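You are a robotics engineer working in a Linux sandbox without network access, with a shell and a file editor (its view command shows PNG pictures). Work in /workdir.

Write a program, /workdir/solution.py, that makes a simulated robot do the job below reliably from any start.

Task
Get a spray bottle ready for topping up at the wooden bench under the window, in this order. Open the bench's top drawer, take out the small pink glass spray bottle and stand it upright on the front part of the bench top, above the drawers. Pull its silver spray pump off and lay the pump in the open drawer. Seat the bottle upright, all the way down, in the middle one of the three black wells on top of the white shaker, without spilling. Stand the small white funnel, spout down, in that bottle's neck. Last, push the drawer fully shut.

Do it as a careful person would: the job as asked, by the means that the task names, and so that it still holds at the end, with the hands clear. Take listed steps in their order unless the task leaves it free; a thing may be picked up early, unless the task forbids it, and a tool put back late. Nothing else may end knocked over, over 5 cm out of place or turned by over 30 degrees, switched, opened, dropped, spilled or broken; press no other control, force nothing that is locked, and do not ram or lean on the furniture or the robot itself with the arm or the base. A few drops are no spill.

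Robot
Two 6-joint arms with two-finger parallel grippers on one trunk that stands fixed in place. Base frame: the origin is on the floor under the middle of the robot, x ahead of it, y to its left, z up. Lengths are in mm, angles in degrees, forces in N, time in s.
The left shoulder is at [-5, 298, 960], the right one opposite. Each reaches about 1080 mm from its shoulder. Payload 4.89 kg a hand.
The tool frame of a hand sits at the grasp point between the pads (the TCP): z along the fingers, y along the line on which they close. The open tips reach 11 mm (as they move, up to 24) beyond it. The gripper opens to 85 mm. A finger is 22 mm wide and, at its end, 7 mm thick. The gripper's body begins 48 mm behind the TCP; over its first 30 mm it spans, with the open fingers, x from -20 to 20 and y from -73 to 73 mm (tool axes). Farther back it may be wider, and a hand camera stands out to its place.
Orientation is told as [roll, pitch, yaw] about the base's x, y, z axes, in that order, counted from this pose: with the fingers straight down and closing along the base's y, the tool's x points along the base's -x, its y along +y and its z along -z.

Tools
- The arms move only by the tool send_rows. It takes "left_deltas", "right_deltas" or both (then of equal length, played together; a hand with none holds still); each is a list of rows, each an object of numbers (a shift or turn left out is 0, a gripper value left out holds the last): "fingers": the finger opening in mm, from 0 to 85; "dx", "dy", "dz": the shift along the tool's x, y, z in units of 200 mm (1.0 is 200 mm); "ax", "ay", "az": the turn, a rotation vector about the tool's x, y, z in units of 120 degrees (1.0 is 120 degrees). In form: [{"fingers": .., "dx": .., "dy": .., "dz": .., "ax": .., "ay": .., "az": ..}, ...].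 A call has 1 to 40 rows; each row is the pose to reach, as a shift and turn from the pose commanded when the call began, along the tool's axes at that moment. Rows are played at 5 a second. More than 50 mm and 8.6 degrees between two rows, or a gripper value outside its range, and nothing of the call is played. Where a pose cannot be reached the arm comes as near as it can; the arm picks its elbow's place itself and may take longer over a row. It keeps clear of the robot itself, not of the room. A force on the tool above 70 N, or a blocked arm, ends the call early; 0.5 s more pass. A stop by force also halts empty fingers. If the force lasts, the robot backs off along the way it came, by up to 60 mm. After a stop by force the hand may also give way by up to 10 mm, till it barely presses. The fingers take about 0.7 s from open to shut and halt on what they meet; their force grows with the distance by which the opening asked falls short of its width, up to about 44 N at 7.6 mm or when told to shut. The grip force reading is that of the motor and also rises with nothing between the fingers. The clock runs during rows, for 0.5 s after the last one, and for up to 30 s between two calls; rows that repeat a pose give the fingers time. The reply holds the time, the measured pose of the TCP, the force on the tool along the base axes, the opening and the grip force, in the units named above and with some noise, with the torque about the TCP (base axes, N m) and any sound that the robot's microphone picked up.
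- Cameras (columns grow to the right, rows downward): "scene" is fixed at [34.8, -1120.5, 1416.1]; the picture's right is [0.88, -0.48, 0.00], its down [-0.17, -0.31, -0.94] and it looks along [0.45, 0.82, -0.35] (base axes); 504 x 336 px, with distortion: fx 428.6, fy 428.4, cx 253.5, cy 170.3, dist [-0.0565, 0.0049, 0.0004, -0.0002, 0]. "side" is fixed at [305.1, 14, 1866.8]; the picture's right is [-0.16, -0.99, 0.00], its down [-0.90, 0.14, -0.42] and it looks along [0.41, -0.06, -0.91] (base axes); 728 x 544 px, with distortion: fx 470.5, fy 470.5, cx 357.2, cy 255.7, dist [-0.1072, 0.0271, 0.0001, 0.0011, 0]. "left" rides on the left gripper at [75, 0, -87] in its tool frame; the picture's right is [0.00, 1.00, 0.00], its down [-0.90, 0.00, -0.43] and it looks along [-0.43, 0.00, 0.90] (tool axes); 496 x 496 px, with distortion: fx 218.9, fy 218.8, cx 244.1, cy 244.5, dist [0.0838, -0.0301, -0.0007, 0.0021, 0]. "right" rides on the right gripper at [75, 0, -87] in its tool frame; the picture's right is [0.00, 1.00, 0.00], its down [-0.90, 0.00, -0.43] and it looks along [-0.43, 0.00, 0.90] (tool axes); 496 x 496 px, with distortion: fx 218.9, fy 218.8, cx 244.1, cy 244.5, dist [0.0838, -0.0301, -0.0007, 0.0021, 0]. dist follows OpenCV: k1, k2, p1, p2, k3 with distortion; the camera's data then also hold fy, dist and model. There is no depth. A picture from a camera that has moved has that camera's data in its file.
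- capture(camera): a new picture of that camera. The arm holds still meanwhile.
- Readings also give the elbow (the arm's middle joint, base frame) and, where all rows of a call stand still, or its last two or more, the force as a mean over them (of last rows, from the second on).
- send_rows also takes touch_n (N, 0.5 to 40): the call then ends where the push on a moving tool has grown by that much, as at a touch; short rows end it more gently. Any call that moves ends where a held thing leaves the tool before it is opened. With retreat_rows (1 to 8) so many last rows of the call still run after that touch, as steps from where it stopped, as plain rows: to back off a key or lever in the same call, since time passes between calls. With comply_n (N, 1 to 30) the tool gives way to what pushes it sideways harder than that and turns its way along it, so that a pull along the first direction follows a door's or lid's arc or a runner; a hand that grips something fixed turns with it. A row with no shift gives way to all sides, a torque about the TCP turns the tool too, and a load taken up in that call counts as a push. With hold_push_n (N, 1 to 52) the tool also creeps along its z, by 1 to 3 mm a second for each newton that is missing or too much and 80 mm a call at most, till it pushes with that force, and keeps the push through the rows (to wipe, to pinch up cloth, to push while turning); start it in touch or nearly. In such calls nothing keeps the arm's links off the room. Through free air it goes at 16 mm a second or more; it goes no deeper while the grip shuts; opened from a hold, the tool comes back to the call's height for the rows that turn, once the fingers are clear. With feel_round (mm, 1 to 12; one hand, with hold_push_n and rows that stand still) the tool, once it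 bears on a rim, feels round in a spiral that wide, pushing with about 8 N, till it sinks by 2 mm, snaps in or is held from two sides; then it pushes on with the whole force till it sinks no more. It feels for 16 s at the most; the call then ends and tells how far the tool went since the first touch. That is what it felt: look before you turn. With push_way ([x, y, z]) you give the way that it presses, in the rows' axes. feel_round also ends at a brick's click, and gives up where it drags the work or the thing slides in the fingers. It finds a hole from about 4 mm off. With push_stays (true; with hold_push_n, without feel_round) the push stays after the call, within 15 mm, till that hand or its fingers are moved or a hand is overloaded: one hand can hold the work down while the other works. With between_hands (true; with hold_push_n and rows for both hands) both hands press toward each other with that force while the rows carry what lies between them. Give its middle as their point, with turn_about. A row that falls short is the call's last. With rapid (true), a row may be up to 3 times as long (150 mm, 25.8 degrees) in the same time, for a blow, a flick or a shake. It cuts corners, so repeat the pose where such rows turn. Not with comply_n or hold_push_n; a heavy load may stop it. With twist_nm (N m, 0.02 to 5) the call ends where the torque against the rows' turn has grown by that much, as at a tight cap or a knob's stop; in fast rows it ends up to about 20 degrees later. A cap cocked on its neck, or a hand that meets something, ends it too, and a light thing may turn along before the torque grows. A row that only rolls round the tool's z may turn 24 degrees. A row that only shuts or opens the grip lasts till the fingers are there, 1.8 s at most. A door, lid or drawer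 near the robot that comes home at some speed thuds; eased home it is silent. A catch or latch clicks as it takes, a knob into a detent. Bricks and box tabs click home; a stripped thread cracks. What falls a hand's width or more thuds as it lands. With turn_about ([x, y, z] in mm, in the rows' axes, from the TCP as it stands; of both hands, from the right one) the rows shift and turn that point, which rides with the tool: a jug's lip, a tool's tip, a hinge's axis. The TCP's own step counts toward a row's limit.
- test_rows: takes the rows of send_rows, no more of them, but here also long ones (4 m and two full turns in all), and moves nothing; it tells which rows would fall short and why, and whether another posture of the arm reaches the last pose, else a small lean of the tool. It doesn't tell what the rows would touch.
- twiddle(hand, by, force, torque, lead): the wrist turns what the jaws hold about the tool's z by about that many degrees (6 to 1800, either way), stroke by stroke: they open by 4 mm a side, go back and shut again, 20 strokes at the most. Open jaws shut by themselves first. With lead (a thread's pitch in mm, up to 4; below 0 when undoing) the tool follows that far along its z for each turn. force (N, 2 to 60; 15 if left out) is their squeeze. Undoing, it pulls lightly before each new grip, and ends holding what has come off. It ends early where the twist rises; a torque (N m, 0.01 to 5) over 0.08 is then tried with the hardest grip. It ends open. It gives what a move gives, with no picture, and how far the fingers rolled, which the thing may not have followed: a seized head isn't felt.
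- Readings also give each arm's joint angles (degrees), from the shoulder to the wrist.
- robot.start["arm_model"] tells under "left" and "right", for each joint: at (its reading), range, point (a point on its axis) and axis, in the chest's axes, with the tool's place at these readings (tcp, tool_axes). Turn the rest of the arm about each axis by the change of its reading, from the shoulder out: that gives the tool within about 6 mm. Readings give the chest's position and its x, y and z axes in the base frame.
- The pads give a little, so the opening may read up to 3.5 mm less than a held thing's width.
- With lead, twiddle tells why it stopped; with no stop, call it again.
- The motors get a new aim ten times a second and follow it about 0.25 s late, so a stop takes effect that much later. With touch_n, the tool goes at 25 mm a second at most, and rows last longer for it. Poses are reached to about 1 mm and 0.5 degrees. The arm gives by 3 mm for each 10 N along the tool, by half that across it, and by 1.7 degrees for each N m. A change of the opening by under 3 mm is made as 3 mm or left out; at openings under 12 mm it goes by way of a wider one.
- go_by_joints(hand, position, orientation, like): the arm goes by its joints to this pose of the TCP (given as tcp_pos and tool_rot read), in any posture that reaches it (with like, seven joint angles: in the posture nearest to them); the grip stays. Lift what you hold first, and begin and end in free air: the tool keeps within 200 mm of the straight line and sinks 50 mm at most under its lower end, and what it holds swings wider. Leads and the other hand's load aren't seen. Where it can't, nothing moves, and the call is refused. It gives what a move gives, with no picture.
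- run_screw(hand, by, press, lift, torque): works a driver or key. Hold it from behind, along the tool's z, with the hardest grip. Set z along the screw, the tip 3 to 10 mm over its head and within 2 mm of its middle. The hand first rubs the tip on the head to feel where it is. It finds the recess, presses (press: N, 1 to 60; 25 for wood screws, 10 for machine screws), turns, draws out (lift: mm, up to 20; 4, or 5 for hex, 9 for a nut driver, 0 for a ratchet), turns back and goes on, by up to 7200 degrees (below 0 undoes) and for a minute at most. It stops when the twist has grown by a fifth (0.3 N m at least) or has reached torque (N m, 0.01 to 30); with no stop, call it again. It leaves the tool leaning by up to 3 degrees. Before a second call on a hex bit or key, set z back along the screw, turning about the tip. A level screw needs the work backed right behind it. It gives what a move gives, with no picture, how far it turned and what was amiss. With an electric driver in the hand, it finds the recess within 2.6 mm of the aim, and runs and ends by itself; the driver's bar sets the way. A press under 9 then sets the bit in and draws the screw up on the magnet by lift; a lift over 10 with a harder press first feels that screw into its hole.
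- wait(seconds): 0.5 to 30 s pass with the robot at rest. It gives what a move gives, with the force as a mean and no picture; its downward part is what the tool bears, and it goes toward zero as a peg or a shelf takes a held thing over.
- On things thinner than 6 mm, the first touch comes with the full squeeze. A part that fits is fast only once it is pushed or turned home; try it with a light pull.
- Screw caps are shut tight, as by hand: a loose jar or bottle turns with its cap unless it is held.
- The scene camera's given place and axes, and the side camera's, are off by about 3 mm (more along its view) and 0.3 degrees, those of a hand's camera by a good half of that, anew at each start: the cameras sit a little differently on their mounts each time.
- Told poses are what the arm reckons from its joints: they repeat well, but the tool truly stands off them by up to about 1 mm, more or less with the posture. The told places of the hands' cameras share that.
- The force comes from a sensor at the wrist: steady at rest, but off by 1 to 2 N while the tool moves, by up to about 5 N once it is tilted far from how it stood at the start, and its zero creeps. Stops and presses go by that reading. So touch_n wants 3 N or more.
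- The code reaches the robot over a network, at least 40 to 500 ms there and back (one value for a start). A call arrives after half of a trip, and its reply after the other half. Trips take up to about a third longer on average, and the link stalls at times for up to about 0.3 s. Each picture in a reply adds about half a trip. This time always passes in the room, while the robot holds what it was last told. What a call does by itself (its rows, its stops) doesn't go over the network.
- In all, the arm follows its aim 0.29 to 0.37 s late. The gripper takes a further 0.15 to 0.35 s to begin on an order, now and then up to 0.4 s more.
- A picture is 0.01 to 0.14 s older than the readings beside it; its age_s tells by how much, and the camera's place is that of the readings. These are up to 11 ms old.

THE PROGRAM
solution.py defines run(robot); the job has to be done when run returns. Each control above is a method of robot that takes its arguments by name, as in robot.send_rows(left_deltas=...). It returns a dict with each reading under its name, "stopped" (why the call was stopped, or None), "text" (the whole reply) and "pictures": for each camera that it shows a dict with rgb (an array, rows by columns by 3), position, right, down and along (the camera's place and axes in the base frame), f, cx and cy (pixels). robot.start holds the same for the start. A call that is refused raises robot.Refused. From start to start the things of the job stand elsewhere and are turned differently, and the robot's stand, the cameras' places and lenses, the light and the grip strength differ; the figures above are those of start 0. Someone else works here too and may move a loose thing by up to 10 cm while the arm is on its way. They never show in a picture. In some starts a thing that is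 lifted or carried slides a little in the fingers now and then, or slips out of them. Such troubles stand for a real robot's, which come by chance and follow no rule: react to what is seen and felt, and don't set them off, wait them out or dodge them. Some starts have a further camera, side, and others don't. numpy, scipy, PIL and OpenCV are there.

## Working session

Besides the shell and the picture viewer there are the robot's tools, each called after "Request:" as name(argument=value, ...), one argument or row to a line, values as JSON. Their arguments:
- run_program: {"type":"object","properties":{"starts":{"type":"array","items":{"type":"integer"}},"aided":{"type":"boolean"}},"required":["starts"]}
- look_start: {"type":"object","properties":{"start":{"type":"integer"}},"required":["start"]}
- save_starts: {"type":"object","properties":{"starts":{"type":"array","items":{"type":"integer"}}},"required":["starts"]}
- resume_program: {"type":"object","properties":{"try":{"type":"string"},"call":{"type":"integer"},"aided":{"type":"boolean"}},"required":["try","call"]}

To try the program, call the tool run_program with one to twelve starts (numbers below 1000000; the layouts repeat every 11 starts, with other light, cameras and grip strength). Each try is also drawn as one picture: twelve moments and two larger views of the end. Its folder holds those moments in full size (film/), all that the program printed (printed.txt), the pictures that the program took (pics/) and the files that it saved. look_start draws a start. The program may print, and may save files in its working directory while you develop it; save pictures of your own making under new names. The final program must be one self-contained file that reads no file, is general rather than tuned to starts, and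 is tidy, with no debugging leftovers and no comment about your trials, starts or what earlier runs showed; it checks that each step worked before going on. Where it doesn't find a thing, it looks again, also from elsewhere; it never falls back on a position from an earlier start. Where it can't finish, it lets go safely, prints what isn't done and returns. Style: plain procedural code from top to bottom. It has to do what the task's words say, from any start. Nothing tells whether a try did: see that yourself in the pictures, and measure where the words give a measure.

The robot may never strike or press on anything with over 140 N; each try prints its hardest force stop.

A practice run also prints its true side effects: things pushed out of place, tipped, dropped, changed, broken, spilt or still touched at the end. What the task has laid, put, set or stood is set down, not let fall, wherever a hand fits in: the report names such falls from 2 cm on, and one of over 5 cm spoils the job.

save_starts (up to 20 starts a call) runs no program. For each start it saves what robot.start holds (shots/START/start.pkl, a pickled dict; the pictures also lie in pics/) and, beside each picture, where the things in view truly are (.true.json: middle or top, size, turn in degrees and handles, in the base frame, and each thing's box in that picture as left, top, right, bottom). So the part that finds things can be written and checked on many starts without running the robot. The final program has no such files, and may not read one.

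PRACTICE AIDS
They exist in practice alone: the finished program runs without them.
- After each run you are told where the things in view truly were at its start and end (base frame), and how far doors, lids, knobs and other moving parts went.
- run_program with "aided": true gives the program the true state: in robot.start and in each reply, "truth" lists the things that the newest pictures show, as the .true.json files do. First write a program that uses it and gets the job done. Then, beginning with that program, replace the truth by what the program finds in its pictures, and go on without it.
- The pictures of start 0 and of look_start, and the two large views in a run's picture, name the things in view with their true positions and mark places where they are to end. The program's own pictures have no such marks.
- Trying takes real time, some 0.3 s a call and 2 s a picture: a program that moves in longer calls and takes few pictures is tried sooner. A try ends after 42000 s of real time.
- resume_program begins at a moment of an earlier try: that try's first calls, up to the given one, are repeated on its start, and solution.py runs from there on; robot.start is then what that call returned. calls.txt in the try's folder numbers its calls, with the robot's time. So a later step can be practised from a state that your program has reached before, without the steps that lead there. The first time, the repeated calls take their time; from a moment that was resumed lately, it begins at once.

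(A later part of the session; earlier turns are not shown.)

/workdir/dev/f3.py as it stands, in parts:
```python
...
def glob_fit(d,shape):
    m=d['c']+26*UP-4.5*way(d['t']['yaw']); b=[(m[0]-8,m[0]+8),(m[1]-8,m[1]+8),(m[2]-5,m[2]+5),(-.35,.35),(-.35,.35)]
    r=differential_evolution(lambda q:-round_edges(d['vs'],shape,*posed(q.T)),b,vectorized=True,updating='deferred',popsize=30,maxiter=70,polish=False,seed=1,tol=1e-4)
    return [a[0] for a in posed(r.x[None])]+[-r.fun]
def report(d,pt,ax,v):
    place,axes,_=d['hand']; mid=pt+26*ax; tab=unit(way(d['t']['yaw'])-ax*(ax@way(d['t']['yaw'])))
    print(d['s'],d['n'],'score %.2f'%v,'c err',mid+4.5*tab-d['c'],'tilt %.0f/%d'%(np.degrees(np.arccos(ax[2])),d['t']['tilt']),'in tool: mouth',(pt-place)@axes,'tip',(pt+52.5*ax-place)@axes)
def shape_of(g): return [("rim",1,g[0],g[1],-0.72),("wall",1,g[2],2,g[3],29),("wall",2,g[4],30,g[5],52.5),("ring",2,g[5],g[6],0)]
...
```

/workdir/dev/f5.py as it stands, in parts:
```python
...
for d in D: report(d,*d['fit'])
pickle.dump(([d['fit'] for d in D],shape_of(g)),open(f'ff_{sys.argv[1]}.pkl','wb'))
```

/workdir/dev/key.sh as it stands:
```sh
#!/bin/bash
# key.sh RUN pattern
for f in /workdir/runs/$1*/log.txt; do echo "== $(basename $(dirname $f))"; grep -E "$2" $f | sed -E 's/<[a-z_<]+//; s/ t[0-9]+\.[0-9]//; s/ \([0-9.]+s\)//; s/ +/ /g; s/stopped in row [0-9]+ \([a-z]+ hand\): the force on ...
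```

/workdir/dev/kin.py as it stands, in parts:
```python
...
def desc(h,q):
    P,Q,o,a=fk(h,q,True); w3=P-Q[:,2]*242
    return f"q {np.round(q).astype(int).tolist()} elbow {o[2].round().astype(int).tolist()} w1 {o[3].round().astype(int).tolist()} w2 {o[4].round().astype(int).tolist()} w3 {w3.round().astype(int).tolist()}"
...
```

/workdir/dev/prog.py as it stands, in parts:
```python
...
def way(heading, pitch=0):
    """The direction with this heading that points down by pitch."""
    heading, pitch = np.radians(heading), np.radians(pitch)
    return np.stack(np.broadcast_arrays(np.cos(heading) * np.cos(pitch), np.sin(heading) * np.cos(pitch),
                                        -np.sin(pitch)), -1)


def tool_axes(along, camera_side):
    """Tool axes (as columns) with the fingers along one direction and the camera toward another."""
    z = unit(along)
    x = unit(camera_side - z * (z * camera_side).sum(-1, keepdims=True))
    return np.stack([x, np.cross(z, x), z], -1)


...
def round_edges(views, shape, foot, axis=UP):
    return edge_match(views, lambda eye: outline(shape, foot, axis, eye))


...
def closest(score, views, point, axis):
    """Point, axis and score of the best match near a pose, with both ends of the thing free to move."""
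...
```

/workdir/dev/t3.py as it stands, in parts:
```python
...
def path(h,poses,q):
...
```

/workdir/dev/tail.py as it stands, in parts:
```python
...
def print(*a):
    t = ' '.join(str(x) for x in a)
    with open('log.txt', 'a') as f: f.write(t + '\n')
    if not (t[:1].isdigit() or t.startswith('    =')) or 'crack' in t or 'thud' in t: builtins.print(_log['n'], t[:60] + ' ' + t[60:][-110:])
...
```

```bash
cd /workdir/dev && cat > f6.py <<'EOF'
from f3 import *
import prog,sys
def shape_of(g): return [("near",1,g[0],g[1],-0.72),("outer",1,g[0],0,-.72),("wall",1,g[2],2,g[3],28),("wall",3,g[4],31,g[5],52.5),("far",2,g[5],g[6],0)]
def sharp(v,p):
    c=cv2.GaussianBlur(v['rgb'].astype(np.float32),(0,0),.6)/255
    gx,gy=cv2.Sobel(c,-1,1,0)/8,cv2.Sobel(c,-1,0,1)/8
    xx,yy,xy=[m.sum(-1) for m in (gx*gx,gy*gy,gx*gy)]
    return dict(v,edges=np.dstack([xx-yy,2*xy])/(xx+yy+.02**2)[...,None]**p,hands=v['hands']*0+1e4)
for d in D: d['vs']=[sharp(v,float(sys.argv[1])) for v in d['vs']]
g=np.array([24,1,23.3,4.5,3.7,2.8,52.5])
for it in range(3):
    for d in D: d['fit']=glob_fit(d,shape_of(g)) if it!=1 else closest(lambda vs,p,a:round_edges(vs,shape_of(g),p,a),d['vs'],*d['fit'][:2])
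    if it==2: break
    def sc(gg): return np.mean([round_edges(d['vs'],shape_of(gg),d['fit'][0][None],d['fit'][1][None])[0] for d in D])
    for k in range(len(g)):
        c=g[k]+np.arange(-1.5,1.6,.125); g[k]=c[np.argmax([sc(np.r_[g[:k],x,g[k+1:]]) for x in c])]
    print(g,sc(g))
for d in D: report(d,*d['fit'])
pickle.dump(([d['fit'] for d in D],shape_of(g)),open(f'ff_{sys.argv[1]}.pkl','wb'))
EOF
(python f6.py 0.5 > o1.txt &  python f6.py 0.75 > o2.txt; wait); cat o1.txt o2.txt | sed 's/in tool: //; s/  */ /g'
```

```text
[24. 1. 23.05 6. 3.95 2.67 51. ] 0.11165825367971897
[24. 1. 22.8 6.62 3.95 2.67 49.5 ] 0.11253504493096615
0 144 score 0.12 c err [-1.47 2.83 2.53] tilt 174/175 mouth [ -0.99 -19.86 24.96] tip [-6.44 9.15 68.37]
0 147 score 0.10 c err [0.05 2.68 1.35] tilt 172/173 mouth [ -3.23 -20.22 25.14] tip [-2.47 8. 69.41]
0 150 score 0.10 c err [-0.66 2.19 2.01] tilt 174/175 mouth [ -2.63 -19.94 24.94] tip [-2.23 8.07 69.34]
0 153 score 0.10 c err [0.01 2.04 1.49] tilt 175/177 mouth [ -2.54 -20.35 25.3 ] tip [-1.96 7.71 69.67]
0 158 score 0.10 c err [0.11 2.16 2.1 ] tilt 175/177 mouth [ -2.58 -20.19 24.79] tip [-1.6 7.31 69.5 ]
1 144 score 0.12 c err [ 0.28 -1.05 0.7 ] tilt 177/179 mouth [ 3.08 -20.33 29.6 ] tip [ 0.46 10.4 72.08]
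1 147 score 0.12 c err [ 1.58 -1.22 0.96] tilt 173/171 mouth [ 3.43 -21.09 30.72] tip [ 1.68 10.6 72.54]
1 150 score 0.13 c err [ 1.46 -1.12 1.46] tilt 178/179 mouth [ 0.77 -20.71 29.66] tip [ 2.74 9.39 72.63]
1 153 score 0.13 c err [ 0.69 -0.78 1.91] tilt 168/170 mouth [ 1.23 -20.63 29.42] tip [ 3.03 9.35 72.48]
1 156 score 0.13 c err [ 0.87 -0.64 0.68] tilt 179/178 mouth [ 0.58 -20.64 29.74] tip [ 2.28 9.22 72.89]
1 160 score 0.09 c err [ 0.59 -2.09 1.69] tilt 176/175 mouth [ 1.53 -21.09 27.12] tip [ 3.46 6.55 71.71]
3 144 score 0.12 c err [-0.7 -1.09 1.5 ] tilt 174/174 mouth [ 2.73 -21.23 26.58] tip [-2.31 8.1 69.83]
3 147 score 0.12 c err [-0.17 -0.92 2.18] tilt 174/174 mouth [ 0.6 -21.13 26.12] tip [ 0.27 7.15 70.35]
3 150 score 0.13 c err [ 1.18 -1.91 1.74] tilt 169/169 mouth [ 2.72 -21.66 26.2 ] tip [ 0.59 6.73 70.31]
3 153 score 0.11 c err [ 4.17 2.63 -1.53] tilt 171/174 mouth [ 0.68 -21.63 30.55] tip [-5.24 3.72 76.14]
3 156 score 0.12 c err [ 0.02 -0.62 1.7 ] tilt 166/167 mouth [ 0.36 -21.07 26.14] tip [ 0.06 7.12 70.43]
4 144 score 0.11 c err [-1.26 1.23 0.31] tilt 175/174 mouth [ -0.52 -19.78 27.71] tip [-2.88 7.18 72.69]
4 147 score 0.11 c err [-1.22 1.6 1.31] tilt 173/172 mouth [ -0.34 -19.37 27.25] tip [-2.43 6.01 73.16]
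4 152 score 0.11 c err [0.27 2.28 0.63] tilt 164/162 mouth [ -1.26 -22.04 23.41] tip [-1.03 -5.38 73.2 ]
6 144 score 0.12 c err [ 1.3 -0.37 0.73] tilt 176/176 mouth [ 3.04 -20.58 29.08] tip [ 1.02 8.17 72.96]
6 147 score 0.10 c err [ 1.12 -1.15 0.54] tilt 170/168 mouth [ 3.54 -20.15 28.8 ] tip [ 2.53 7.74 73.27]
6 150 score 0.12 c err [ 2.25 -1.17 -0.72] tilt 178/178 mouth [ 2.9 -20.53 29.75] tip [ 2.57 7.49 74.15]
6 153 score 0.10 c err [ 1.73 -1.02 0.47] tilt 169/167 mouth [ 3.42 -20.36 29.05] tip [ 2.4 7.49 73.55]
6 156 score 0.11 c err [ 1.44 -1.33 -0.06] tilt 178/178 mouth [ 2.72 -21.17 29.29] tip [ 2.65 7.1 73.53]
[24. 1. 23.18 6. 3.7 2.67 54. ] 0.234253950119533
[24. 1. 22.93 6.12 3.83 2.55 55.5 ] 0.23717951913484736
0 144 score 0.26 c err [-0.33 2.05 0.54] tilt 176/175 mouth [ -1.78 -19.49 26.63] tip [-3.64 9.19 70.57]
0 147 score 0.22 c err [-0.63 3.87 0.82] tilt 173/173 mouth [ -3.9 -19.84 25.46] tip [-4.51 8.94 69.37]
0 150 score 0.22 c err [-0.53 1.69 1.12] tilt 176/175 mouth [ -1.33 -19.42 25.9 ] tip [-2.71 8.69 70.22]
0 153 score 0.22 c err [-1.23 3.94 0.89] tilt 177/177 mouth [ -3.71 -19.7 25.67] tip [-5.06 9.22 69.47]
0 158 score 0.21 c err [0.06 2.05 2.05] tilt 175/177 mouth [ -2.45 -20.23 24.89] tip [-1.54 7.53 69.44]
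1 144 score 0.26 c err [ 0.28 -1.29 0.89] tilt 177/179 mouth [ 3.2 -20.38 29.42] tip [ 0.81 10.32 71.93]
1 147 score 0.26 c err [ 0.54 -0.11 0.6 ] tilt 174/171 mouth [ 2.47 -20.03 30.18] tip [-0. 11.1 72.39]
1 150 score 0.27 c err [ 1.55 -1.72 1.38] tilt 179/179 mouth [ 2.82 -20.76 29.61] tip [ 1.87 9.4 72.58]
1 153 score 0.26 c err [ 0.32 -0.57 1.36] tilt 173/170 mouth [ 2.99 -20.74 29.79] tip [ 0.46 10.25 72.09]
1 156 score 0.27 c err [ 0.79 -1.32 0.81] tilt 178/178 mouth [ 2.31 -20.54 29.39] tip [ 1.84 9.21 72.64]
1 160 score 0.17 c err [ 0.68 -1.97 1.75] tilt 176/175 mouth [ 1.54 -21.14 27.08] tip [ 3.23 6.35 71.77]
3 144 score 0.24 c err [-0.66 -1.12 1.49] tilt 174/174 mouth [ 2.8 -21.19 26.55] tip [-2.32 7.99 69.89]
3 147 score 0.23 c err [-0.18 -1.09 2.14] tilt 174/174 mouth [ 0.58 -21.09 26.19] tip [ 0.61 7.26 70.37]
3 150 score 0.25 c err [ 1.2 -1.72 1.64] tilt 169/169 mouth [ 2.68 -21.66 26.34] tip [ 0.31 6.76 70.41]
3 153 score 0.25 c err [ 0.33 -1.16 1.97] tilt 175/174 mouth [ 0.77 -21.21 26.31] tip [ 0.99 6.98 70.6 ]
3 156 score 0.24 c err [-0.57 0.85 0.24] tilt 168/167 mouth [ -0.77 -20.75 27.1 ] tip [-2.55 8.6 70.59]
4 144 score 0.24 c err [-0.91 2.01 -0.59] tilt 175/174 mouth [ -0.61 -20.25 29.27] tip [-4.22 8.07 73.34]
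4 147 score 0.22 c err [-0.81 2.27 0.56] tilt 170/172 mouth [ -2.75 -20.23 28.19] tip [-1.35 6.39 73.42]
4 152 score 0.22 c err [0.24 2.6 0.23] tilt 163/162 mouth [ -2.5 -21.93 23.59] tip [-0.53 -5.26 73.34]
6 144 score 0.26 c err [ 1.32 -0.36 0.66] tilt 176/176 mouth [ 2.98 -20.55 29.14] tip [ 1.06 8.2 73.03]
6 147 score 0.23 c err [ 1.48 -1.06 -0.82] tilt 169/168 mouth [ 2.81 -20.09 30.22] tip [ 2.69 8.44 74.29]
6 150 score 0.26 c err [ 2.11 -1.23 -0.88] tilt 178/178 mouth [ 2.85 -20.47 29.86] tip [ 2.7 7.83 74.08]
6 153 score 0.23 c err [1.03 0.11 0.18] tilt 171/167 mouth [ 2.97 -20.2 29.07] tip [ 0.3 8.22 73.13]
6 156 score 0.26 c err [ 1.41 -1.3 -0.21] tilt 178/178 mouth [ 2.52 -20.99 29.36] tip [ 2.78 7.12 73.69]
```

```bash
cd /workdir/dev && cat t3.py | head -40; sed -n 1,60p kin.py
```

```text
from kin import *
def path(h,poses,q):
    out=[]
    P0,Q0=fk(h,q)
    for P,Q in poses:
        w=Rot.from_matrix(Q0.T@Q).as_rotvec(); n=8
        for k in range(1,n+1):
            q=ik(h,P0+(P-P0)*k/n,Q0@Rot.from_rotvec(w*k/n).as_matrix(),q)
            if q is None: return out+['X']
            r=rng(h)
            if (q<r[:,0]).any() or (q>r[:,1]).any(): return out+['LIM'+str(np.round(q).astype(int).tolist())]
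        P0,Q0=P,Q; out.append(np.round(q).astype(int).tolist())
    return out
A=lambda az,p,r=180: aim(az,p,r)
qL=np.array([28.3,-6.8,83.1,76.2,90,28.3]); qR=np.array([.3,-6.8,79.2,72.5,90,.3])
Os=[np.array(o,float) for o in ((630,-200,0),(680,-250,0),(630,-150,0),(580,-250,0),(680,-150,0),(580,-150,0))]
if __name__=='__main__':
  for O in Os[1],Os[3],Os[4]:
    print('O',O)
    for F in ((95,272),(95,430),(30,430),(140,200)):
        F=O+np.r_[F,900]; s=''
        for az in (-90,-60,0,45,70,90):
            r=path('left',[(F+[0,0,140],A(0,90)),(F+[0,0,110],A(az,75)),(F+[0,0,54],A(az,75)),(F+[0,0,130],A(az,75)),(O+[60,300,1060],A(-90,85)[:, :]@np.eye(3) if 0 else A(0,90)),(O+[90,200,1000],A(-90,25,0))],qL)
            s+=f' {az}:'+('ok q3=%d q6=%d'%(r[2][2],r[2][5]) if len(r)==6 and not isinstance(r[-1],str) else str(len(r))+r[-1])
        print('  funnel',F-O,s)
    for L in ((-185,60),(-133,60),(-185,-60),(-133,-60)):
        L=O+np.r_[L,729]; s=''
        for az in (-125,-90,-55,55,90,125):
            r=path('left',[(O+[-110,70,980],A(0,90)),(O+[-110,-50,980],A(0,90)),(L+[0,0,200],A(az,60,0)),(L,A(az,60,0))],qL)
            s+=f' {az}:'+('ok q3=%d q6=%d'%(r[2][2],r[2][5]) if len(r)==4 and not isinstance(r[-1],str) else str(len(r))+r[-1])
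        print('  lay',L-O,s)
import numpy as np, pickle
from scipy.spatial.transform import Rotation as Rot
from scipy.optimize import least_squares
AM=pickle.load(open('/workdir/shots/0/start.pkl','rb'))['arm_model']
IDX=[0,1,3,4,5,6]
def unit(v): v=np.asarray(v,float); return v/np.linalg.norm(v)
def frame(z,x):
    z=unit(z); x=np.asarray(x,float); x=unit(x-z*(x@z)); return np.column_stack([x,np.cross(z,x),z])
def aim(az,pitch,roll=0):
    a,p=np.radians([az,pitch]); z=[np.cos(a)*np.cos(p),np.sin(a)*np.cos(p),-np.sin(p)]
    x=[np.cos(a)*np.sin(p),np.sin(a)*np.sin(p),np.cos(p)]
    return frame(z,x)@Rot.from_euler('z',roll,degrees=True).as_matrix()
def rod(a,t):
    K=np.array([[0,-a[2],a[1]],[a[2],0,-a[0]],[-a[1],a[0],0]]); return np.eye(3)+np.sin(t)*K+(1-np.cos(t))*K@K
def fk(h,q,pts=False):
    m=AM[h]; R=np.eye(3); t=np.zeros(3); out=[]; ax=[]
    for k,i in enumerate(IDX):
        p=np.array(m['point'][i])+[0,0,960]; a=unit(m['axis'][i])
        out.append(R@p+t); ax.append(R@a)
        Ri=rod(a,np.radians(q[k]-m['at'][i])); t=t+R@(p-Ri@p); R=R@Ri
    P=R@(np.array(m['tcp'])+[0,0,960])+t; Q=R@np.array(m['tool_axes']).T
    return (P,Q,out,ax) if pts else (P,Q)
def ik(h,P,Q,q0,it=60):
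    q=np.array(q0,float)
    for _ in range(it):
        p,R,o,a=fk(h,q,True)
        e=np.r_[P-p,200*Rot.from_matrix(Q@R.T).as_rotvec()]
        if np.linalg.norm(e)<0.05: return q
        J=np.array([np.r_[np.cross(a[k],p-o[k]),200*a[k]] for k in range(6)]).T
        d=np.degrees(np.linalg.solve(J.T@J+25*np.eye(6),J.T@e)); q+=d*min(1,20/np.abs(d).max())
    return None
def rng(h): return np.array([AM[h]['range'][i] for i in IDX])
def allik(h,P,Q):
    sols=[]; r=rng(h)
    for q4 in (-20,80,180):
      for q5 in (-90,90):
        for q6 in (-90,90):
            q=ik(h,np.array(P,float),Q,[30,30,80,q4,q5,q6])
            if q is None: continue
            q=(q-r.mean(1)+180)%360-180+r.mean(1)
            if not any(np.abs(q-s).max()<2 for s in sols) and q[2]>0 and abs(q[0])<120: sols.append(q)
    return [(s,bool(((s>=r[:,0])&(s<=r[:,1])).all())) for s in sols]
def desc(h,q):
    P,Q,o,a=fk(h,q,True); w3=P-Q[:,2]*242
    return f"q {np.round(q).astype(int).tolist()} elbow {o[2].round().astype(int).tolist()} w1 {o[3].round().astype(int).tolist()} w2 {o[4].round().astype(int).tolist()} w3 {w3.round().astype(int).tolist()}"
def show(h,P,Q,tag=''):
    print(tag,h,P)
    for s,ok in allik(h,P,Q): print('    ','ok ' if ok else 'OUT',desc(h,s))
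```

```bash
cd /workdir/dev && cat > t9.py <<'EOF'
from t3 import *
from prog import way,tool_axes,aim as AIM
for O in Os:
    print('O',O)
    for hd in (10,25,38):
        T=tool_axes(way(hd,54),way(hd-90)); neck=O+[290,90,1058]; P=neck+[0,0,58]-T@[0,-20,28]
        r=path('right',[(O+[55,30,1145],tool_axes(way(90,60),way(180))),(O+[85,145,1027],tool_axes(way(90,31),way(180))),(O+[85,145,1087],tool_axes(way(90,31),way(180))),(O+[150,60,1160],T),(P,T)],qR)
        print('  R',hd,r[-1] if isinstance(r[-1],str) else desc('right',np.array(r[-1])), 'cam',(P+T@[75,0,-87]-neck).round())
    for a,b in ((-42,-58),(-25,-40)):
        ax=AIM(a,32); P=O+[290,90,1058]-225*way(b,24)-ax@[75,0,-87]
        r=path('left',[(P+[-60,40,30],ax),(P,ax)],qL)
        print('  L',a,(P-O).round(),r[-1] if isinstance(r[-1],str) else desc('left',np.array(r[-1])))
EOF
python t9.py
```

```text
O [ 630. -200.    0.]
  R 10 q [12, 37, 57, 131, 91, -89] elbow [309, -360, 1299] w1 [691, -279, 1272] w2 [665, -154, 1272] w3 [743, -138, 1332] cam [-69. -88. 139.]
  R 25 q [8, 37, 58, 130, 80, -104] elbow [312, -377, 1299] w1 [699, -323, 1265] w2 [681, -197, 1265] w3 [762, -186, 1323] cam [ -44. -103.  139.]
  R 38 q [5, 38, 56, 125, 72, -117] elbow [320, -390, 1295] w1 [710, -356, 1268] w2 [699, -230, 1268] w3 [784, -222, 1319] cam [ -20. -111.  139.]
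  L -42 [ 265.  188. 1167.] q [13, 42, 57, 153, 66, -16] elbow [336, 349, 1276] w1 [713, 262, 1214] w2 [684, 138, 1214] w3 [742, 125, 1295]
  L -25 [ 235.  174. 1167.] q [19, 39, 63, 160, 85, -3] elbow [311, 326, 1290] w1 [673, 201, 1209] w2 [632, 81, 1209] w3 [682, 64, 1294]
O [ 680. -250.    0.]
  R 10 q [7, 43, 49, 127, 88, -92] elbow [347, -378, 1271] w1 [736, -330, 1257] w2 [720, -204, 1257] w3 [802, -194, 1314] cam [-69. -88. 139.]
  R 25 q [4, 43, 48, 125, 78, -107] elbow [349, -393, 1271] w1 [740, -365, 1264] w2 [731, -239, 1264] w3 [814, -233, 1320] cam [ -44. -103.  139.]
  R 38 q [1, 44, 44, 119, 69, -121] elbow [355, -408, 1266] w1 [747, -401, 1279] w2 [745, -274, 1279] w3 [830, -272, 1331] cam [ -20. -111.  139.]
  L -42 [ 265.  188. 1167.] q [16, 55, 33, 143, 68, -15] elbow [393, 317, 1204] w1 [769, 209, 1217] w2 [734, 87, 1217] w3 [789, 71, 1299]
  L -25 [ 235.  174. 1167.] q [22, 51, 42, 151, 87, -2] elbow [364, 290, 1227] w1 [727, 143, 1207] w2 [679, 25, 1207] w3 [728, 5, 1292]
O [ 630. -150.    0.]
  R 10 q [15, 41, 52, 128, 93, -86] elbow [328, -341, 1281] w1 [706, -240, 1260] w2 [673, -117, 1260] w3 [752, -96, 1317] cam [-69. -88. 139.]
  R 25 q [12, 40, 53, 128, 82, -101] elbow [326, -356, 1286] w1 [709, -275, 1265] w2 [682, -151, 1265] w3 [762, -134, 1322] cam [ -44. -103.  139.]
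  R 38 q [9, 41, 51, 124, 74, -114] elbow [334, -369, 1281] w1 [721, -308, 1267] w2 [701, -183, 1267] w3 [785, -169, 1320] cam [ -20. -111.  139.]
  L -42 [ 265.  188. 1167.] q [9, 39, 62, 154, 63, -19] elbow [323, 371, 1290] w1 [703, 311, 1215] w2 [683, 186, 1215] w3 [743, 176, 1295]
  L -25 [ 235.  174. 1167.] q [15, 35, 69, 162, 82, -5] elbow [294, 350, 1308] w1 [661, 252, 1213] w2 [628, 129, 1213] w3 [679, 115, 1298]
O [ 580. -250.    0.]
  R 10 q [8, 28, 73, 137, 89, -91] elbow [257, -385, 1335] w1 [638, -332, 1260] w2 [620, -206, 1261] w3 [700, -195, 1319] cam [-69. -88. 139.]
  R 25 q [5, 27, 73, 135, 78, -107] elbow [252, -396, 1339] w1 [636, -363, 1271] w2 [625, -236, 1271] w3 [707, -229, 1328] cam [ -44. -103.  139.]
  R 38 q [2, 28, 71, 129, 70, -121] elbow [259, -406, 1335] w1 [646, -392, 1274] w2 [642, -266, 1274] w3 [728, -263, 1324] cam [ -20. -111.  139.]
  L -42 [ 265.  188. 1167.] q [18, 39, 62, 157, 70, -13] elbow [312, 331, 1290] w1 [678, 212, 1215] w2 [639, 91, 1215] w3 [692, 74, 1298]
  L -25 [ 235.  174. 1167.] q [25, 37, 67, 161, 90, 0] elbow [289, 306, 1299] w1 [634, 145, 1205] w2 [580, 30, 1205] w3 [629, 7, 1288]
O [ 680. -150.    0.]
  R 10 q [15, 50, 36, 121, 93, -86] elbow [373, -329, 1233] w1 [750, -228, 1261] w2 [717, -105, 1261] w3 [797, -84, 1318] cam [-69. -88. 139.]
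  R 25 q [11, 49, 37, 122, 82, -101] elbow [374, -352, 1239] w1 [757, -277, 1266] w2 [733, -153, 1266] w3 [813, -137, 1325] cam [ -44. -103.  139.]
  R 38 q [9, 50, 34, 117, 73, -115] elbow [380, -362, 1233] w1 [765, -301, 1274] w2 [746, -176, 1274] w3 [828, -163, 1329] cam [ -20. -111.  139.]
  L -42 [ 265.  188. 1167.] q [8, 47, 48, 148, 62, -19] elbow [367, 370, 1250] w1 [753, 315, 1216] w2 [736, 190, 1216] w3 [796, 181, 1296]
  L -25 [ 235.  174. 1167.] q [14, 42, 57, 157, 81, -6] elbow [334, 344, 1276] w1 [710, 251, 1214] w2 [679, 127, 1214] w3 [731, 115, 1299]
O [ 580. -150.    0.]
  R 10 q [17, 34, 64, 133, 94, -85] elbow [285, -344, 1312] w1 [656, -230, 1258] w2 [619, -109, 1258] w3 [698, -85, 1315] cam [-69. -88. 139.]
  R 25 q [13, 33, 65, 133, 83, -100] elbow [284, -361, 1316] w1 [662, -274, 1262] w2 [634, -150, 1262] w3 [713, -132, 1319] cam [ -44. -103.  139.]
  R 38 q [10, 33, 64, 130, 74, -113] elbow [287, -373, 1316] w1 [670, -305, 1269] w2 [648, -180, 1269] w3 [730, -166, 1323] cam [ -20. -111.  139.]
  L -42 [ 265.  188. 1167.] q [10, 32, 73, 159, 63, -19] elbow [281, 374, 1320] w1 [653, 308, 1219] w2 [631, 183, 1219] w3 [689, 173, 1300]
  L -25 [ 235.  174. 1167.] q [17, 29, 79, 166, 83, -4] elbow [255, 353, 1332] w1 [612, 244, 1211] w2 [574, 123, 1211] w3 [625, 107, 1295]
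```

```bash
cd /workdir/dev && ./key.sh 019_start[14] "shut_drawer" 190; ./key.sh 019_start "lay_pump" 150 | grep -v "PIC left funnel\|park\|drawer_views"
```

```text
== 019_start1
171 shut_drawer l [-298.9 149.9 1118.8] F[ 0.7 0.5 -0.3] w85.2/0.0
172 see_handle l [-431.8 44.7 891.8] F[ 1.9 0.9 -2.6] w26.0/0.0
173 see_handle PIC left handle [-360.7 6.6 798. ] now 337.7 | flacon [ 288.6 92.5 1021. ] y179.0 t0 | funnel [ 291.6 91.5 1062. ] y-20.0 t176
 = best_fit see_handle [-359.3 2.5 798. 0. ] score 0.70
174 take_handle l [-388.3 31.2 833. ] F[ 1.9 0.2 -3.1] w26.0/0.1
175 take_handle l [-364.6 18. 803.6] F[ 1.3 0.5 -2.7] w26.0/0.0
176 grip l [-363.8 17.8 804.1] F[ 5.3 -0.1 -1.2] w9.6/21.7
177 slide_drawer l [-55.6 16.9 804.5] F[-4.4 0.5 -2.7] w9.6/21.8
178 slide_drawer l [-25.6 16.9 804.3] F[-23.1 3.6 -1.7] w9.6/21.5 >> ['heard: thud']
179 grip l [-24.8 16.3 804.1] F[ 1.1 0.1 -3.3] w26.4/0.1
180 back_off l [-45.1 34.9 840.6] F[ 2.3 -0.1 -3.9] w26.4/0.0
181 see_handle l [-94.8 44.4 891.5] F[ 2.6 0.1 -3.7] w26.4/0.0
182 see_handle PIC left handle [-22.7 5.5 798. ] now 0.0 | flacon [ 288.6 92.5 1021. ] y179.0 t0 | funnel [ 291.6 91.5 1062. ] y-20.0 t176
 = best_fit see_handle [-21.6 1.6 798. 0. ] score 0.68
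183 park l [ -95. 43.5 1080.1] F[ 2.6 -0.5 -3.9] w26.4/0.0
184 park l [-280.3 536. 1200.5] F[ 1. -0.5 -0.6] w85.2/0.0
== 019_start4
163 shut_drawer l [-296.1 150.4 1120.4] F[-0.5 0.1 0.1] w85.2/0.1
164 see_handle l [-428.9 44.3 890.5] F[-1.5 -0.2 0.9] w26.0/0.0
165 see_handle PIC left handle [-358. -0.1 798. ] now 337.0 | flacon [ 285.1 91.2 1021. ] y169.0 t0 | funnel [470.1 122. 917. ] y17.0 t113
 = best_fit see_handle [-357. 1.7 798. 0. ] score 0.72
166 take_handle l [-386. 31.5 832.8] F[-1.6 -0.2 0.6] w26.0/0.0
167 take_handle l [-361.7 17.4 803.8] F[-1.9 0.1 0.4] w26.0/0.0
168 grip l [-362.2 17.3 803.5] F[-5. 1.1 0.6] w9.6/40.6
169 slide_drawer l [-54.1 17.1 803.2] F[-9. 1. -0.1] w9.6/40.6
170 slide_drawer l [-25.2 16.8 803.2] F[-26.2 8.5 0.5] w9.6/40.9 >> ['heard: thud']
171 grip l [-25.2 16.8 803.1] F[-1.6 -0.3 0.3] w26.0/0.0
172 back_off l [-47.5 33. 841.1] F[-1.5 -0.2 0.6] w26.4/0.0
173 see_handle l [-92.5 44.8 891.3] F[-1.4 0.1 0.5] w26.0/0.1
174 see_handle PIC left handle [-21. -0.5 798. ] now 0.0 | flacon [ 285.1 91.2 1021. ] y169.0 t0 | funnel [470.1 122. 917. ] y17.0 t113
 = best_fit see_handle [-21. 1.4 798. 0. ] score 0.65
175 park l [ -92.9 45.9 1080.5] F[-1.4 -0.6 0.5] w26.0/0.1
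176 park l [-280.1 529.2 1200.5] F[-0.2 0.2 -0.2] w84.8/0.1
== 019_start0
59 lay_pump l [ -90.4 130.1 1020.1] F[-0.3 0.1 0.2] w23.6/43.5
 = pump_spot lay_pump (array([-159.6, -56. , 741. ]), np.float64(-120.0), np.float64(16.500002324226436))
66 lay_pump l [-159.2 -56. 961. ] F[ 0. -0.6 -0.1] w23.6/43.6
67 lay_pump l [-159.6 -56. 780.4] F[ 0.8 -0.9 -0.3] w23.6/43.6
68 lay_pump PIC left flacon [ 50.4 62.6 937. ] y-178.0 t0 | funnel [ 93.2 431.5 926. ] y-170.0 t0 | y pump [-173.9 -81.9 765. ] y-29.0 t75
69 lower l [-159.3 -55.5 742.7] F[ 0.3 -0.3 1. ] w23.6/43.9 >> ["TOUCH
70 grip l [-159.3 -55.5 742.7] F[ 0.2 -0.6 0.1] w34.4/0.1
71 lay_pump l [-159.6 -55.7 802.9] F[-0.3 -1. -0.2] w34.4/0.0
72 lay_pump l [-160. -56.3 962.5] F[-0.1 -1.3 -0.6] w34.4/0.1
73 grip l [-160. -56.3 962.4] F[ 0.3 -1.1 -0.6] w84.8/0.0
 = best_fit lay_pump [-160.6 -65.6 729. 65.2 0. ] score 0.54
== 019_start1
59 lay_pump l [ -90.1 130.1 1019.9] F[ 0.7 0.1 -0.8] w23.6/21.5
 = pump_spot lay_pump (array([-175., -44., 741.]), np.float64(-110.0), np.float64(16.705943054139595))
66 lay_pump l [-175.4 -44.5 961.6] F[ 1.7 0.2 -0.5] w23.6/21.9
67 lay_pump l [-174.9 -43.7 781.2] F[ 0.9 1.2 -0.7] w23.6/22.0
68 lay_pump PIC left flacon [ 49.4 60.3 937. ] y-180.0 t0 | funnel [ 94.2 277.1 926. ] y28.0 t0 | y pump [-184. -69. 764.] y-20.0 t75
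69 lower l [-174.5 -43.7 744.1] F[0.7 0.6 0.6] w23.6/21.6 >> ["TOUCH
70 grip l [-175. -43.2 744. ] F[ 1.3 0.6 -0.6] w34.0/0.1
71 lay_pump l [-175.4 -42.9 804.1] F[ 0.5 1.4 -1.5] w34.0/0.1
72 lay_pump l [-175. -43.1 964.2] F[ 0.9 0.5 -2. ] w34.0/0.0
73 grip l [-175. -43.1 964.1] F[ 0.7 0.7 -2.1] w85.2/0.1
 = best_fit lay_pump [-170.3 -44. 729. 77. 7.5] score 0.59
== 019_start2
59 lay_pump l [ -90.3 130.5 1019.7] F[-0.3 0.6 0. ] w23.6/21.1
 = pump_spot lay_pump (array([-208., -48., 741.]), np.float64(-110.0), np.float64(16.775505632018742))
66 lay_pump l [-207.6 -48.7 961.1] F[-0.1 0.4 -0.3] w22.4/20.2
67 lay_pump l [-208. -47. 780.9] F[-0.4 0.3 0. ] w22.4/21.1
68 lay_pump PIC left flacon [ 53.5 61.6 937. ] y-179.0 t0 | funnel [ 82.2 292.4 926. ] y52.0 t0 | y pump [-217.6 -74.3 769. ] y-14.0 t77
69 lower l [-207.5 -46.4 743.1] F[-0.6 0. 0.3] w22.4/20.4 >> ["TOUCH
70 grip l [-207.6 -46.4 743.1] F[-0.6 -0.1 -0.3] w34.4/0.1
71 lay_pump l [-208.4 -46.1 803. ] F[-0.2 0.3 -0.5] w34.4/0.1
72 lay_pump l [-208.3 -47.6 963.3] F[-0.2 0.3 -0.4] w34.4/0.1
73 grip l [-208.3 -47.6 963.2] F[ 0. 0.1 -0.5] w85.2/0.0
 = best_fit lay_pump [-208. -48.4 729. 69.2 8.2] score 0.64
== 019_start3
59 lay_pump l [ -89.9 130.3 1019.8] F[-1.4 -0.1 1.1] w23.9/40.2
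 = pump_spot lay_pump (array([-169.6, -60. , 741. ]), np.float64(-120.0), np.float64(16.141135517720286))
66 lay_pump l [-169.9 -60. 960.5] F[-1.7 -0.4 1.4] w23.9/40.3
67 lay_pump l [-169.9 -59.8 781.4] F[-1.8 -0.6 1.1] w23.9/39.5
68 lay_pump PIC left flacon [ 49.3 59.3 937. ] y-179.0 t0 | funnel [ 42. 340.3 926. ] y144.0 t0 | y pump [-183.5 -84.9 763. ] y-29.0 t75
69 lower l [-169.5 -59. 742.5] F[-2.4 -0.4 1.9] w23.6/40.2 >> ["TOUCH
70 grip l [-169.5 -59.1 742.5] F[-2.4 -0.4 1.1] w33.7/0.1
71 lay_pump l [-169.7 -59.4 802.6] F[-1.5 -0.3 0.6] w33.7/0.0
72 lay_pump l [-169.7 -59.3 962.5] F[-1.4 -0.2 1.1] w33.7/0.0
73 grip l [-169.7 -59.4 962.5] F[-1.3 -0.4 1.4] w85.1/0.0
 = best_fit lay_pump [-165.4 -61.8 729. 66. 22.5] score 0.61
== 019_start4
59 lay_pump l [ -90.1 130.2 1019.6] F[-1. -0.1 0.4] w23.6/40.8
 = pump_spot lay_pump (array([-213., 28., 741.]), np.float64(-120.0), np.float64(26.266285404509134))
66 lay_pump l [-212.6 27.9 962.2] F[-0.5 -1.1 -0.8] w23.6/40.5
67 lay_pump l [-212.8 28.2 779.8] F[-1.5 -1.2 -1.1] w23.6/40.5
68 lay_pump PIC left flacon [ 48.1 58.4 937. ] y175.0 t0 | funnel [ 59.4 389.4 926. ] y-98.0 t0 | y pump [-227. 2.7 762. ] y-31.0 t75
69 lower l [-211.8 28.8 742.5] F[-1. -0.9 0.2] w23.6/41.3 >> ["TOUCH
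70 grip l [-211.9 28.8 742.5] F[-1.1 -0.5 -0.6] w34.4/0.0
71 lay_pump l [-212.6 28.7 802.1] F[-1. -1.3 -1.3] w34.4/0.2
72 lay_pump l [-212.6 28.8 962.6] F[-1.1 -0.9 -1.1] w34.4/0.0
73 grip l [-212.6 28.7 962.5] F[-0.9 -0.9 -1.2] w85.2/0.1
 = best_fit lay_pump [-253.7 -32. 729. 239.8 -6. ] score 0.61
== 019_start6
59 lay_pump l [ -90. 130.1 1020.3] F[ 0.1 0.2 -0.2] w23.5/42.9
 = pump_spot lay_pump (array([-215.9, -60. , 741. ]), np.float64(-120.0), np.float64(17.260303913632505))
66 lay_pump l [-216.4 -59.6 960.8] F[-0.7 0.5 0. ] w22.3/43.0
67 lay_pump l [-215.9 -59.7 781.1] F[-0.3 0.3 0.5] w22.3/42.4
68 lay_pump PIC left flacon [ 50.2 59.5 937. ] y-180.0 t0 | funnel [ 44.1 330.5 926. ] y-44.0 t0 | y pump [-230.3 -84.6 767. ] y-26.0 t77
69 lower l [-216.2 -59.2 743.5] F[-0.4 0.1 0.5] w22.3/42.7 >> ["TOUCH
70 grip l [-216.2 -59.2 743.5] F[-0.4 0.2 0.1] w33.9/0.0
71 lay_pump l [-215.8 -59.2 803. ] F[-0.3 0.4 -0.5] w33.9/0.1
72 lay_pump l [-216. -59.5 963.1] F[0.2 0.5 0.1] w33.9/0.0
73 grip l [-216. -59.5 963. ] F[0. 0.6 0.2] w85.3/0.0
 = best_fit lay_pump [-219.8 -63.1 729. 61.8 -10.1] score 0.60
```

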